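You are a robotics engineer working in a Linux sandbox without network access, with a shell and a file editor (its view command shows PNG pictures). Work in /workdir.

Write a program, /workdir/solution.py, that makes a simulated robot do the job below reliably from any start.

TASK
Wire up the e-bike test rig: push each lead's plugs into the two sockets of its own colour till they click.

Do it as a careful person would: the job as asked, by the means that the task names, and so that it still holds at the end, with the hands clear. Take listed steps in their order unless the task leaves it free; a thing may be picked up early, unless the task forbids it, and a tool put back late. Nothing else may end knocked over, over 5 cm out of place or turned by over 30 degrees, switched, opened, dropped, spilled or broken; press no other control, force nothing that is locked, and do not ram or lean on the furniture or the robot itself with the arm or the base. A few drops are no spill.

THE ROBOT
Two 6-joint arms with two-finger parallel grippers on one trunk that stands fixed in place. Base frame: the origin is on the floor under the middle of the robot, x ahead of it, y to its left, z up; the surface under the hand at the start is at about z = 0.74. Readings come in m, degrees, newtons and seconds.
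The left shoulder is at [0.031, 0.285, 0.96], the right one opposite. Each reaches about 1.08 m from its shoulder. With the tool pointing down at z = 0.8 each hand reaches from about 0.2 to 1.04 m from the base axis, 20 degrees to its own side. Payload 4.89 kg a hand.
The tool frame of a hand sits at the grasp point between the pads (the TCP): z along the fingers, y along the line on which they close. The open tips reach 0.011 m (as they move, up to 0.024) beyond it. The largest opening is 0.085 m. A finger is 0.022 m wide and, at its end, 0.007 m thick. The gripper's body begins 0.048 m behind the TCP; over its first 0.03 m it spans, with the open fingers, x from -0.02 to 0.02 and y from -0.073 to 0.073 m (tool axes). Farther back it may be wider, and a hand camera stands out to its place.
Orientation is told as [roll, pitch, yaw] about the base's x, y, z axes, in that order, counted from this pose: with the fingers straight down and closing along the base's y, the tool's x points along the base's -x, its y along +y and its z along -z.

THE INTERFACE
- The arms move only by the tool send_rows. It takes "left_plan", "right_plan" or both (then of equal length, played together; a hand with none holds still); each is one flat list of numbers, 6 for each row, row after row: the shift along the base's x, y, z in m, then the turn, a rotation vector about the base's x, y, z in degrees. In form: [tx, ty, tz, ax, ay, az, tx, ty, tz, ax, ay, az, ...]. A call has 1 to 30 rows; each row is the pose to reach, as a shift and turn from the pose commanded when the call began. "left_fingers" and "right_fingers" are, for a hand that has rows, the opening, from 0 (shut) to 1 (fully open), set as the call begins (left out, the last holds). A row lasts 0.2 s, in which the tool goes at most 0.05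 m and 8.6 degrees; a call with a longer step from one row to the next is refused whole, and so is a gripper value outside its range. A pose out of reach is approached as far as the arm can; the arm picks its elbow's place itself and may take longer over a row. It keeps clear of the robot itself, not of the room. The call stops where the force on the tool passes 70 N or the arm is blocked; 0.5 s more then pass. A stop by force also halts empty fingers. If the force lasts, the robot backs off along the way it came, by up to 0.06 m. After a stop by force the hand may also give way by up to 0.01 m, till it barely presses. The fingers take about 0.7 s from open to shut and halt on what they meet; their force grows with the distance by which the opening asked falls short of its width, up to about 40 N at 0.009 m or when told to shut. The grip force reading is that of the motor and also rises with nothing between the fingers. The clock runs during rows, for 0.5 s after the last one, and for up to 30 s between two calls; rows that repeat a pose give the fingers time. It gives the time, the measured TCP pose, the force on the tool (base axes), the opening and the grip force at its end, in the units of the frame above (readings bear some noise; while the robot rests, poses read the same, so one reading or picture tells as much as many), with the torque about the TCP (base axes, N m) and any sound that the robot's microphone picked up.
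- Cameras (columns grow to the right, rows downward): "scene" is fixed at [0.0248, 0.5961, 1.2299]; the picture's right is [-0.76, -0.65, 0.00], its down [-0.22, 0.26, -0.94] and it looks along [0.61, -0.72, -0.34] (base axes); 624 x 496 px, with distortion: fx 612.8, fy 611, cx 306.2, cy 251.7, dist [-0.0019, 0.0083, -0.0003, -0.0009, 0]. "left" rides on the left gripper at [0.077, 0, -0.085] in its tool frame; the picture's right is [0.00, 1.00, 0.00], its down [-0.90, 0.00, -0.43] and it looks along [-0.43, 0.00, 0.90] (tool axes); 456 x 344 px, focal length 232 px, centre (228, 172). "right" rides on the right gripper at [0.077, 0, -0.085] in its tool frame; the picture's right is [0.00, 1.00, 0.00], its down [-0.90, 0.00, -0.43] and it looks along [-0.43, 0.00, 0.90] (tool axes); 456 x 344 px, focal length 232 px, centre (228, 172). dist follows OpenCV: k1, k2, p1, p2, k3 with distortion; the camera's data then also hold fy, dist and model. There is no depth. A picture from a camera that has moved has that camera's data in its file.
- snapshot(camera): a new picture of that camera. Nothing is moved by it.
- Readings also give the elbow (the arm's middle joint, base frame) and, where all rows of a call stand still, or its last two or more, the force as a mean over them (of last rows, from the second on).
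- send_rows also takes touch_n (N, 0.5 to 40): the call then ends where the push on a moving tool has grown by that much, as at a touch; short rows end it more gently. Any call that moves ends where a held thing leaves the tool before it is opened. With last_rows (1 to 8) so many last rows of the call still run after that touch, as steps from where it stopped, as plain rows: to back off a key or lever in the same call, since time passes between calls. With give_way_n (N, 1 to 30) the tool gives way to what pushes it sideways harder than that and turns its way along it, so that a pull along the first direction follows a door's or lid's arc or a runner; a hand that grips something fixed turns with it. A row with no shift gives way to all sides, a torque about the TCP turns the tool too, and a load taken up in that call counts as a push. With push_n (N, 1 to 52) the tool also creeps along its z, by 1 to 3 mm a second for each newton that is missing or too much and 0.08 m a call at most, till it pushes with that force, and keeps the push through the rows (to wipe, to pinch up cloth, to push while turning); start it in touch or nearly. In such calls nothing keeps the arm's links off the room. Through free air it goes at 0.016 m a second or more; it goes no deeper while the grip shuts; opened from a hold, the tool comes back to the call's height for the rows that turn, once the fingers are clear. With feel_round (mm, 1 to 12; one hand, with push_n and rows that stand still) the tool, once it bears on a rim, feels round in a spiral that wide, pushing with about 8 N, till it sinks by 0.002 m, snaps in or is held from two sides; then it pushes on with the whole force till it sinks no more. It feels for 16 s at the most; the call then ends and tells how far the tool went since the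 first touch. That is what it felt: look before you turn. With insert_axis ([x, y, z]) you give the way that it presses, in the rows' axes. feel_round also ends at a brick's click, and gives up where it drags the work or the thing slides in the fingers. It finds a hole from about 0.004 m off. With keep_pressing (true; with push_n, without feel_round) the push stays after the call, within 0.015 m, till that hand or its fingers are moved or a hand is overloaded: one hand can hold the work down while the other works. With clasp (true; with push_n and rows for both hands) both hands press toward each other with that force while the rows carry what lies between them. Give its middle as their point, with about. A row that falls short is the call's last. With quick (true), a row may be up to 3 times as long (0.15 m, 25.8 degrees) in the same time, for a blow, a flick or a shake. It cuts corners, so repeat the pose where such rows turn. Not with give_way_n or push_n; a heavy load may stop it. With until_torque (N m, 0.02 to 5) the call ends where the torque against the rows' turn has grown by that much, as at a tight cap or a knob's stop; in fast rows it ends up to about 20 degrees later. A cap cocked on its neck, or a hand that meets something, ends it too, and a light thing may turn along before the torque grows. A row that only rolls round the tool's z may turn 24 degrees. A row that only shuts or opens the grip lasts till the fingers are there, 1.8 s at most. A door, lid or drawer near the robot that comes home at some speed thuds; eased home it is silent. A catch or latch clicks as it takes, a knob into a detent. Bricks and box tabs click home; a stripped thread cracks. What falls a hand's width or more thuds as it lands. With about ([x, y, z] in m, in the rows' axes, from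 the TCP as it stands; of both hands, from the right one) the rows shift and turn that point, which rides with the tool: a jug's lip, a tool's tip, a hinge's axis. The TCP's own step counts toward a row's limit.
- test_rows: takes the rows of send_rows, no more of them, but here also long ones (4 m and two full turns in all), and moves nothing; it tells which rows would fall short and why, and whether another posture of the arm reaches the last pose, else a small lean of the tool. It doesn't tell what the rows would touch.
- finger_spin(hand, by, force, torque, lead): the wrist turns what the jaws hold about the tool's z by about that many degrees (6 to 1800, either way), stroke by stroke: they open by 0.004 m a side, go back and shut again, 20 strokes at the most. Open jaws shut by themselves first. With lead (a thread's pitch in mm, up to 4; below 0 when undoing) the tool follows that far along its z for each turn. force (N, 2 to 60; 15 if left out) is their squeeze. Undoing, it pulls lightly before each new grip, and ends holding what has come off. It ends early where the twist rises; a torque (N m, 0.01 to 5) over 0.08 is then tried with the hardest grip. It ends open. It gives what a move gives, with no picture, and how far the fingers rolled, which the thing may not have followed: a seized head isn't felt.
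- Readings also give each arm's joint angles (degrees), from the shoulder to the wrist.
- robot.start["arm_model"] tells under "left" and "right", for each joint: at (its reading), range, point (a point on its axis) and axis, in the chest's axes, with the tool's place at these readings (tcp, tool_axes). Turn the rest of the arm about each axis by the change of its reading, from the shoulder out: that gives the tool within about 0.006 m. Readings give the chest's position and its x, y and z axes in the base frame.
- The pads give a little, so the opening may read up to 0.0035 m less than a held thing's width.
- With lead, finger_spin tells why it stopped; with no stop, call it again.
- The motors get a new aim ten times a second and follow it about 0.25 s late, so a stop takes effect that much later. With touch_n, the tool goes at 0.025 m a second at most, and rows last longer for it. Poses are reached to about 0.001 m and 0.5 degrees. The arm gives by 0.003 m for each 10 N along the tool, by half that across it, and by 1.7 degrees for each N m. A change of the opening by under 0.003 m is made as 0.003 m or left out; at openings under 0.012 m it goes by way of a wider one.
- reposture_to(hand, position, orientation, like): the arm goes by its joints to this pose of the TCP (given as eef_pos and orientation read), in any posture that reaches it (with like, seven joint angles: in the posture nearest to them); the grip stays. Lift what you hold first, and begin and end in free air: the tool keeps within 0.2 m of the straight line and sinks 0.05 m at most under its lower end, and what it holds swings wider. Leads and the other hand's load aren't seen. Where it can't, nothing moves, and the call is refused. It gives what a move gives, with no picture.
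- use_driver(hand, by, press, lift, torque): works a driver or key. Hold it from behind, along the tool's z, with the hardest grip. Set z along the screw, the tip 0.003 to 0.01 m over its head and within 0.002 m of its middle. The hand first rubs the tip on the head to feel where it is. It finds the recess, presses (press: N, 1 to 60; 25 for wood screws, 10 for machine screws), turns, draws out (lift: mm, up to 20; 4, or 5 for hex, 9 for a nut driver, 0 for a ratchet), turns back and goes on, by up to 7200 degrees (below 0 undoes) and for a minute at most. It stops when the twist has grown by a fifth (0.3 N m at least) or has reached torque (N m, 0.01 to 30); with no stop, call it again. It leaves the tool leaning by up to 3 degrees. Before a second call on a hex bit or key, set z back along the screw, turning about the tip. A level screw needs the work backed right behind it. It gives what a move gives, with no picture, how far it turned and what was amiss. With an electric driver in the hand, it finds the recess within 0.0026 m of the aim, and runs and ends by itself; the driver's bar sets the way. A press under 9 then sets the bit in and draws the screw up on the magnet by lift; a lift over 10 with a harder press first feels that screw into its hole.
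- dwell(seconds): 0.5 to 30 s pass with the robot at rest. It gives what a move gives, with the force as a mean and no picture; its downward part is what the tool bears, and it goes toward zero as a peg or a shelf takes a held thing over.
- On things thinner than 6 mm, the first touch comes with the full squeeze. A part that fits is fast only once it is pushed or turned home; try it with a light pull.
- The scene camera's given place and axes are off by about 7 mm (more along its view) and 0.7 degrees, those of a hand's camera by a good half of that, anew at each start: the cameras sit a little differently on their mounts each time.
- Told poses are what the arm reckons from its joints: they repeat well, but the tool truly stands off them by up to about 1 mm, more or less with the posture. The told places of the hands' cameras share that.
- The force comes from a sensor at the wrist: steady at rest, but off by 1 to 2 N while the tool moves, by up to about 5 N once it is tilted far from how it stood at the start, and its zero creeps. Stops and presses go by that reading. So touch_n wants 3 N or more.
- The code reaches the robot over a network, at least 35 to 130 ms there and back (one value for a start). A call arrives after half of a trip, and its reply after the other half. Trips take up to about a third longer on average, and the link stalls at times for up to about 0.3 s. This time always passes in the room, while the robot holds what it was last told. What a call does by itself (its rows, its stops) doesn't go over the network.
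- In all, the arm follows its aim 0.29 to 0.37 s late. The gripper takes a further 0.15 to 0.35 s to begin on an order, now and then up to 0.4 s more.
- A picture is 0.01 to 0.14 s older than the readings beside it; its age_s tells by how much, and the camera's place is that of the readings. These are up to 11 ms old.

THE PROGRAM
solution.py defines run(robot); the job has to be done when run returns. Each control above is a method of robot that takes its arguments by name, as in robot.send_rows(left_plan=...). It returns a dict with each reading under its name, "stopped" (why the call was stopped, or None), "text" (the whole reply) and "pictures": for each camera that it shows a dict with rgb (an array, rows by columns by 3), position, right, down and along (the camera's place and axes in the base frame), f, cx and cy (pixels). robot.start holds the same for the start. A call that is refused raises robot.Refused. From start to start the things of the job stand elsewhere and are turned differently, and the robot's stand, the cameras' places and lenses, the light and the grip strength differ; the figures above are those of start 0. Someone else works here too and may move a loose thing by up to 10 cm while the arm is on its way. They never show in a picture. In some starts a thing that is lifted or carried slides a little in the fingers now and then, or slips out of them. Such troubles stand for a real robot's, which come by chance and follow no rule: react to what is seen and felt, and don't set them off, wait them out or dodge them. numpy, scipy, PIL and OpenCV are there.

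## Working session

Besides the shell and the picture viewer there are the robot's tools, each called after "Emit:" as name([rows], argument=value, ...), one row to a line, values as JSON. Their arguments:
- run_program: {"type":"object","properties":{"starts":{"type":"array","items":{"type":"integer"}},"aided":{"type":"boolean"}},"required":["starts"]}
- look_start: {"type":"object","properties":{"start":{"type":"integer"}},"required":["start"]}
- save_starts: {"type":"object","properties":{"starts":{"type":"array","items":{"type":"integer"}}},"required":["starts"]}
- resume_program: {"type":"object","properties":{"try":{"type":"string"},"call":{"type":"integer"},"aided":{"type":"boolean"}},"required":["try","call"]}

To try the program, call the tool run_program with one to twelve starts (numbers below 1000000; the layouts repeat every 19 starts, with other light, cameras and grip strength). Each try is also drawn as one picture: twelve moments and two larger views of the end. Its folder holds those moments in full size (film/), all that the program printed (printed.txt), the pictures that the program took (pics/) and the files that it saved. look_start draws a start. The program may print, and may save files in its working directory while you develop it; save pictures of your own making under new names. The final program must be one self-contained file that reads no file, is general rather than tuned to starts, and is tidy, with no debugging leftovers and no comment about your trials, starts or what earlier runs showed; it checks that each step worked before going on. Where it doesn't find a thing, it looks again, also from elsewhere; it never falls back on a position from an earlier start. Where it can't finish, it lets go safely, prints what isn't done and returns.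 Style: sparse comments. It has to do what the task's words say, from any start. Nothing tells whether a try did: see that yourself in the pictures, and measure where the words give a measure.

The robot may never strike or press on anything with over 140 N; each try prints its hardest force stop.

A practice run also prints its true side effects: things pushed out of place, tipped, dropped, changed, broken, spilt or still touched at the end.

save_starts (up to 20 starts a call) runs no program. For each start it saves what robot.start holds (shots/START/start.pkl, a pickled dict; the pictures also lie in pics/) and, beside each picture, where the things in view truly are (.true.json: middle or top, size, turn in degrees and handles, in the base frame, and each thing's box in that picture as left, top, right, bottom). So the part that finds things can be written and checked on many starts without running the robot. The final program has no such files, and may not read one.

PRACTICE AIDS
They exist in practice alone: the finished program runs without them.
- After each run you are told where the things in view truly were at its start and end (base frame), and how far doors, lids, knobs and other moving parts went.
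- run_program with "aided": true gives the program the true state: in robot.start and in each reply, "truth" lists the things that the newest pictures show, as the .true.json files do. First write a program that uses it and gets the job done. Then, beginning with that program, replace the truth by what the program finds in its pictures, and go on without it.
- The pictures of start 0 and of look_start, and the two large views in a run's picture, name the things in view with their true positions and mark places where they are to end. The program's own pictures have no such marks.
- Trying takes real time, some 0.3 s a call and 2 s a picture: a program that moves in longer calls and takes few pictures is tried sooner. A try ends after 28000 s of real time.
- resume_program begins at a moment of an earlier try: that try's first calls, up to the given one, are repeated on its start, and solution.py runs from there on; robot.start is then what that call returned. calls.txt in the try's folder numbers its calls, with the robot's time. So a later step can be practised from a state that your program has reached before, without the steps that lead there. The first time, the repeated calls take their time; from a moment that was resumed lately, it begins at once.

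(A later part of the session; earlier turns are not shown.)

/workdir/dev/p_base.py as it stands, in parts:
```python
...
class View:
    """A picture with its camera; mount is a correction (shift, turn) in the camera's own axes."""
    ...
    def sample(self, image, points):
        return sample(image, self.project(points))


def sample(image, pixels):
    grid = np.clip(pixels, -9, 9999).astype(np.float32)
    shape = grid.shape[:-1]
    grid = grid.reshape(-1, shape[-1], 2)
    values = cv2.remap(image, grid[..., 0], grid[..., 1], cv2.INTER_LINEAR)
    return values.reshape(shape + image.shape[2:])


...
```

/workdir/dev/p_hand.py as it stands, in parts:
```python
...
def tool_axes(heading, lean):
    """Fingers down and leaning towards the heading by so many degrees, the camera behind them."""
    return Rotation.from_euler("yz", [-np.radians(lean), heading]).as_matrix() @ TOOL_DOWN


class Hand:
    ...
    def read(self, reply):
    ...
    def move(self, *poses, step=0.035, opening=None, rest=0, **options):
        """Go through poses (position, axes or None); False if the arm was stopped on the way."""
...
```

View /workdir/view/a.png

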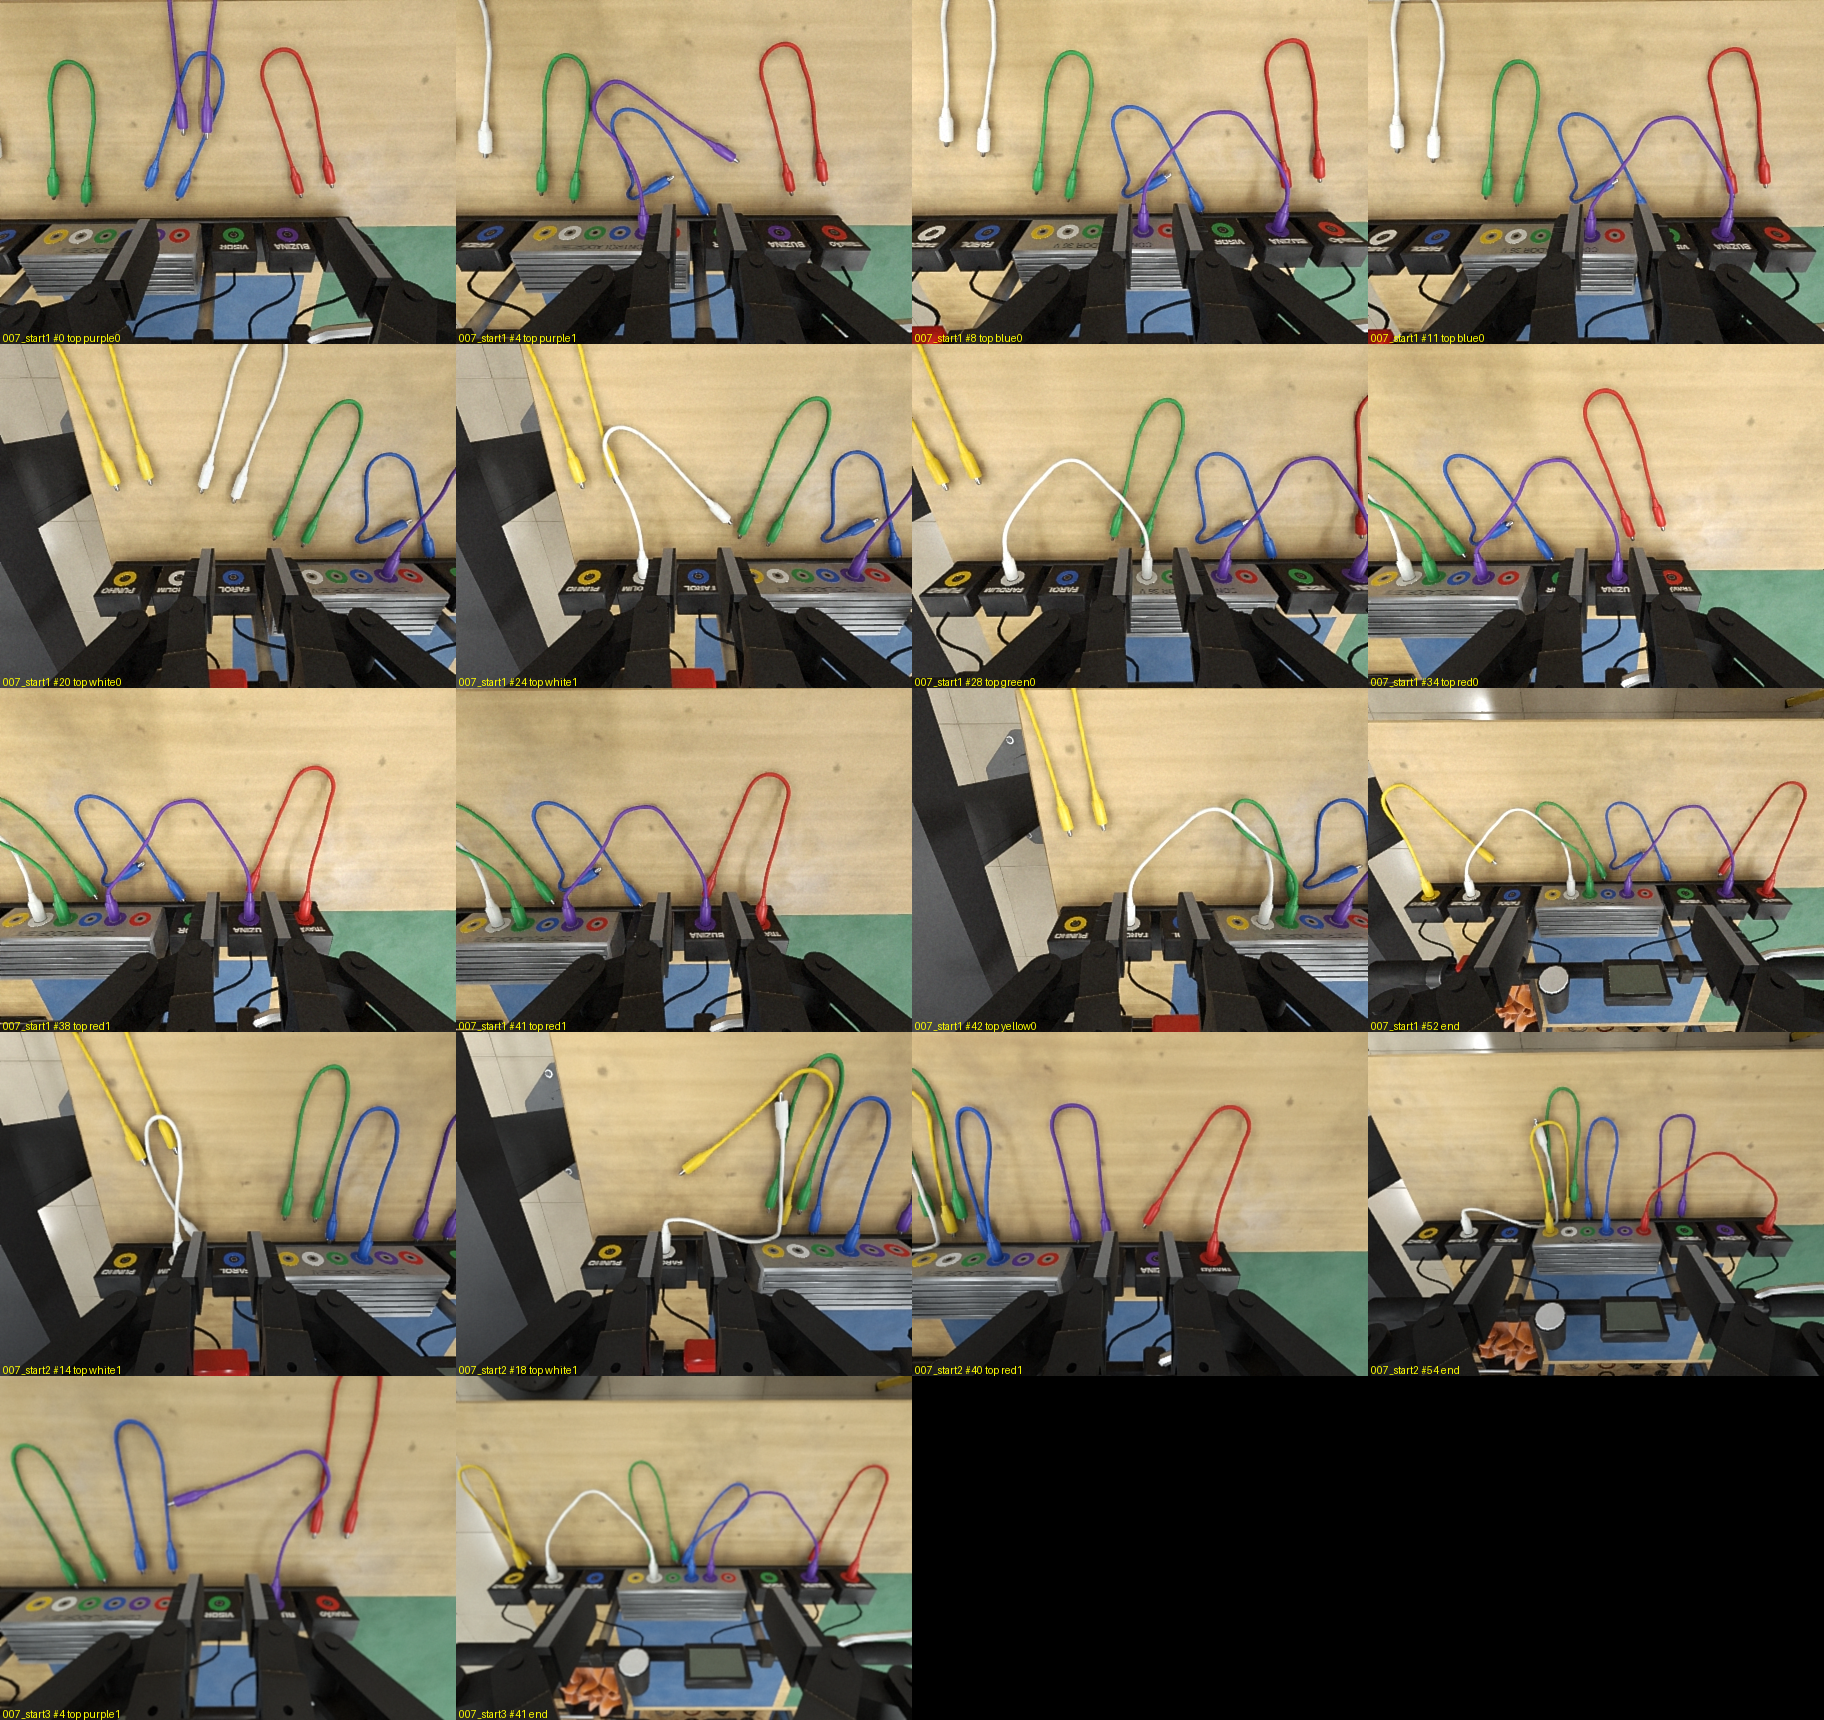

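```bash
cd /workdir/dev && cat > e6.py <<'EOF'
import pickle
def run(robot):
    np.set_printoptions(suppress=True,precision=4)
    hand=Hand(robot,'left'); other=Hand(robot,'right'); log=[]
    other.move((np.array([0.42,-0.60,1.20]),None))
    for hd,op in ((-50,0.013),(-50,0.022),(-140,0.013)):
        hand.move((np.array([0.38,0.18,1.02]),tool_axes(np.radians(hd),0)),opening=op,rest=3)
        log.append(dict(pic=robot.snapshot(camera='scene')['pictures']['scene'],p=hand.position,R=hand.axes))
    pickle.dump(log,open('g.pkl','wb'))
    R=tool_axes(np.radians(-90),15)
    for goal in ([0.92,-0.083,0.8],[0.7,0,0.8],[0.2,0.05,0.8]):
        r=robot.test_rows(left_plan=np.r_[np.array(goal)-hand.aim,Rotation.from_matrix(R@hand.aim_axes.T).as_rotvec(degrees=True)].tolist())
        print({k:v for k,v in r.items() if k not in('truth',)})
    hand.move((np.array([0.8,0.05,0.85]),R))
    hand.move((np.array([0.92,-0.04,0.82]),R)); print(hand.stopped,hand.position,hand.reply['left_joint angles'],[l for l in hand.reply['text'].split('\n') if not l.startswith(('left_','right_','chest','time'))],list(hand.reply)[-6:])
    hand.move((np.array([0.8,0.05,0.85]),R),rest=2); print(hand.position)
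EOF
cat p_base.py p_hand.py e6.py > ../solution.py
```

```text
(no output)
```

Emit:
run_program(starts=[0])

```text
start 0: the program ran to its end; ended at 19 s after 13 calls; force stops 0; side effects: none; picture: runs/008_start0/film.png
truly, at the start (base frame, m): red lead middle [0.914, 0.092, 0.743]; red plug middle [0.918, -0.005, 0.746], turned 169.0 degrees; red plug middle [0.876, 0.002, 0.746], turned 169.0 degrees; purple lead middle [0.818, 0.021, 0.743]; purple plug middle [0.854, -0.07, 0.746], turned -171.0 degrees; purple plug middle [0.812, -0.076, 0.746], turned -171.0 degrees; green lead middle [0.592, 0.032, 0.743]; green plug middle [0.611, -0.063, 0.746], turned 179.0 degrees; green plug middle [0.569, -0.062, 0.746], turned 179.0 degrees; blue lead middle [0.713, 0.044, 0.743]; blue plug middle [0.731, -0.052, 0.746], turned 178.0 degrees; blue plug middle [0.689, -0.051, 0.746], turned 178.0 degrees; white lead middle [0.475, 0.051, 0.743]; white plug middle [0.477, -0.046, 0.746], turned 169.0 degrees; white plug middle [0.436, -0.038, 0.746], turned 169.0 degrees; yellow lead middle [0.37, 0.059, 0.743]
truly, at the end (base frame, m): red lead middle [0.914, 0.092, 0.743]; red plug middle [0.918, -0.005, 0.746], turned 169.0 degrees; red plug middle [0.876, 0.002, 0.746], turned 169.0 degrees; purple lead middle [0.818, 0.021, 0.743]; purple plug middle [0.854, -0.07, 0.746], turned -171.0 degrees; purple plug middle [0.812, -0.076, 0.746], turned -171.0 degrees; green lead middle [0.592, 0.032, 0.743]; green plug middle [0.611, -0.063, 0.746], turned 179.0 degrees; green plug middle [0.569, -0.062, 0.746], turned 179.0 degrees; blue lead middle [0.713, 0.044, 0.743]; blue plug middle [0.731, -0.052, 0.746], turned 178.0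 degrees; blue plug middle [0.689, -0.051, 0.746], turned 178.0 degrees; white lead middle [0.475, 0.051, 0.743]; white plug middle [0.477, -0.046, 0.746], turned 169.0 degrees; white plug middle [0.436, -0.038, 0.746], turned 169.0 degrees; yellow lead middle [0.37, 0.059, 0.743]
{'stopped': None, 'text': 'left hand would fall short: row 1 (row 1: joint 3 at its end (1 is at the shoulder); short by 0.05 m and 4.0 degrees; no clear posture reaches the last pose from here)', 'left hand would fall short': 'row 1 (row 1: joint 3 at its end (1 is at the shoulder); short by 0.05 m and 4.0 degrees; no clear posture reaches the last pose from here)', 'pictures': {}}
{'stopped': None, 'text': 'every row is in reach', 'every row is in reach': '', 'pictures': {}}
{'stopped': None, 'text': 'every row is in reach', 'every row is in reach': '', 'pictures': {}}
None [ 0.8987 -0.025   0.8247] [16.1, 83.1, 0.0, 1.1, 88.6, 75.5, -73.3] ['left hand out of reach, approached as far as the arm can: row 5 (row 5: joint 3 at its end (1 is at the shoulder); short by 0.026 m and 0.0 degrees)', "left joints allow a turn about the tool's z of: [100.0, -240.0]"] ['right_joint angles', 'right_elbow', "left joints allow a turn about the tool's z of", 'chest position', 'chest axes', 'pictures']
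[0.779  0.0653 0.8552]
```

```bash
cd /workdir/dev && cat > t_g.py <<'EOF'
exec(open('p_base.py').read())
import pickle,glob
log=pickle.load(open(sorted(glob.glob('../runs/*/g.pkl'))[-1],'rb')); outs=[]
for e,ax in zip(log,(1,1,0)):
    v=View(e['pic']); u,w=np.meshgrid(np.arange(-320,400)/3000,np.arange(-750,150)/3000)
    im=v.sample(v.rgb,e['p']+u[...,None]*e['R'][:,ax]+w[...,None]*e['R'][:,2])
    im=(255*(im/255)**0.6).astype('u1')
    for k in range(20,720,60): cv2.line(im,(k,0),(k,900),(255,255,0) if k==320 else (0,200,255),1)
    for k in range(30,900,60): cv2.line(im,(0,k),(720,k),(255,255,0) if k==750 else (0,200,255),1)
    outs.append(im)
cv2.imwrite('../view/a.png',np.hstack([outs[0][:,100:540],outs[2]])[...,::-1])
EOF
python3 t_g.py; cd ..; python3 - <<'EOF'
import json
for i in range(19):
    T={tuple(t['centre']):t for c in ['scene','left','right'] for t in json.load(open(f'shots/{i}/pics/000_{c}.true.json'))['things'] if t['name']=='red plug'}
    print(i,[(t['centre'][:2],t['yaw'],round(((t['centre'][0]-.06)**2+(t['centre'][1]-.42)**2)**.5,3)) for t in T.values()])
EOF
```

```text
0 [([0.918, -0.005], 169.0, 0.957), ([0.876, 0.002], 169.0, 0.917)]
1 [([0.854, 0.019], -159.0, 0.89), ([0.815, 0.004], -159.0, 0.862)]
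2 [([0.846, -0.009], 156.0, 0.895), ([0.808, 0.008], 156.0, 0.854)]
3 [([0.846, 0.346], -135.0, 0.789), ([0.816, 0.316], -135.0, 0.763)]
4 [([0.889, -0.006], -153.0, 0.932), ([0.852, -0.025], -153.0, 0.908)]
5 [([0.873, 0.082], -179.0, 0.88), ([0.831, 0.081], -179.0, 0.842)]
6 [([0.864, 0.231], -156.0, 0.826), ([0.825, 0.214], -156.0, 0.792)]
7 [([0.89, 0.235], -152.0, 0.85), ([0.853, 0.215], -152.0, 0.819)]
8 [([0.899, 0.16], 169.0, 0.878), ([0.858, 0.168], 169.0, 0.837)]
9 [([0.88, 0.187], -126.0, 0.852), ([0.855, 0.153], -126.0, 0.839)]
10 [([0.903, 0.153], -160.0, 0.884), ([0.864, 0.139], -160.0, 0.852)]
11 [([0.875, -0.004], 167.0, 0.919), ([0.834, 0.006], 167.0, 0.878)]
12 [([0.889, 0.267], -130.0, 0.843), ([0.862, 0.235], -130.0, 0.823)]
13 [([0.938, 0.019], -162.0, 0.965), ([0.898, 0.007], -162.0, 0.934)]
14 [([0.931, 0.088], 173.0, 0.932), ([0.889, 0.093], 173.0, 0.891)]
15 [([0.911, -0.06], -162.0, 0.977), ([0.871, -0.072], -162.0, 0.949)]
16 [([0.881, 0.009], 161.0, 0.918), ([0.842, 0.023], 161.0, 0.877)]
17 [([0.866, 0.028], -169.0, 0.896), ([0.825, 0.02], -169.0, 0.863)]
18 [([0.819, 0.229], -139.0, 0.783), ([0.788, 0.201], -139.0, 0.76)]
```

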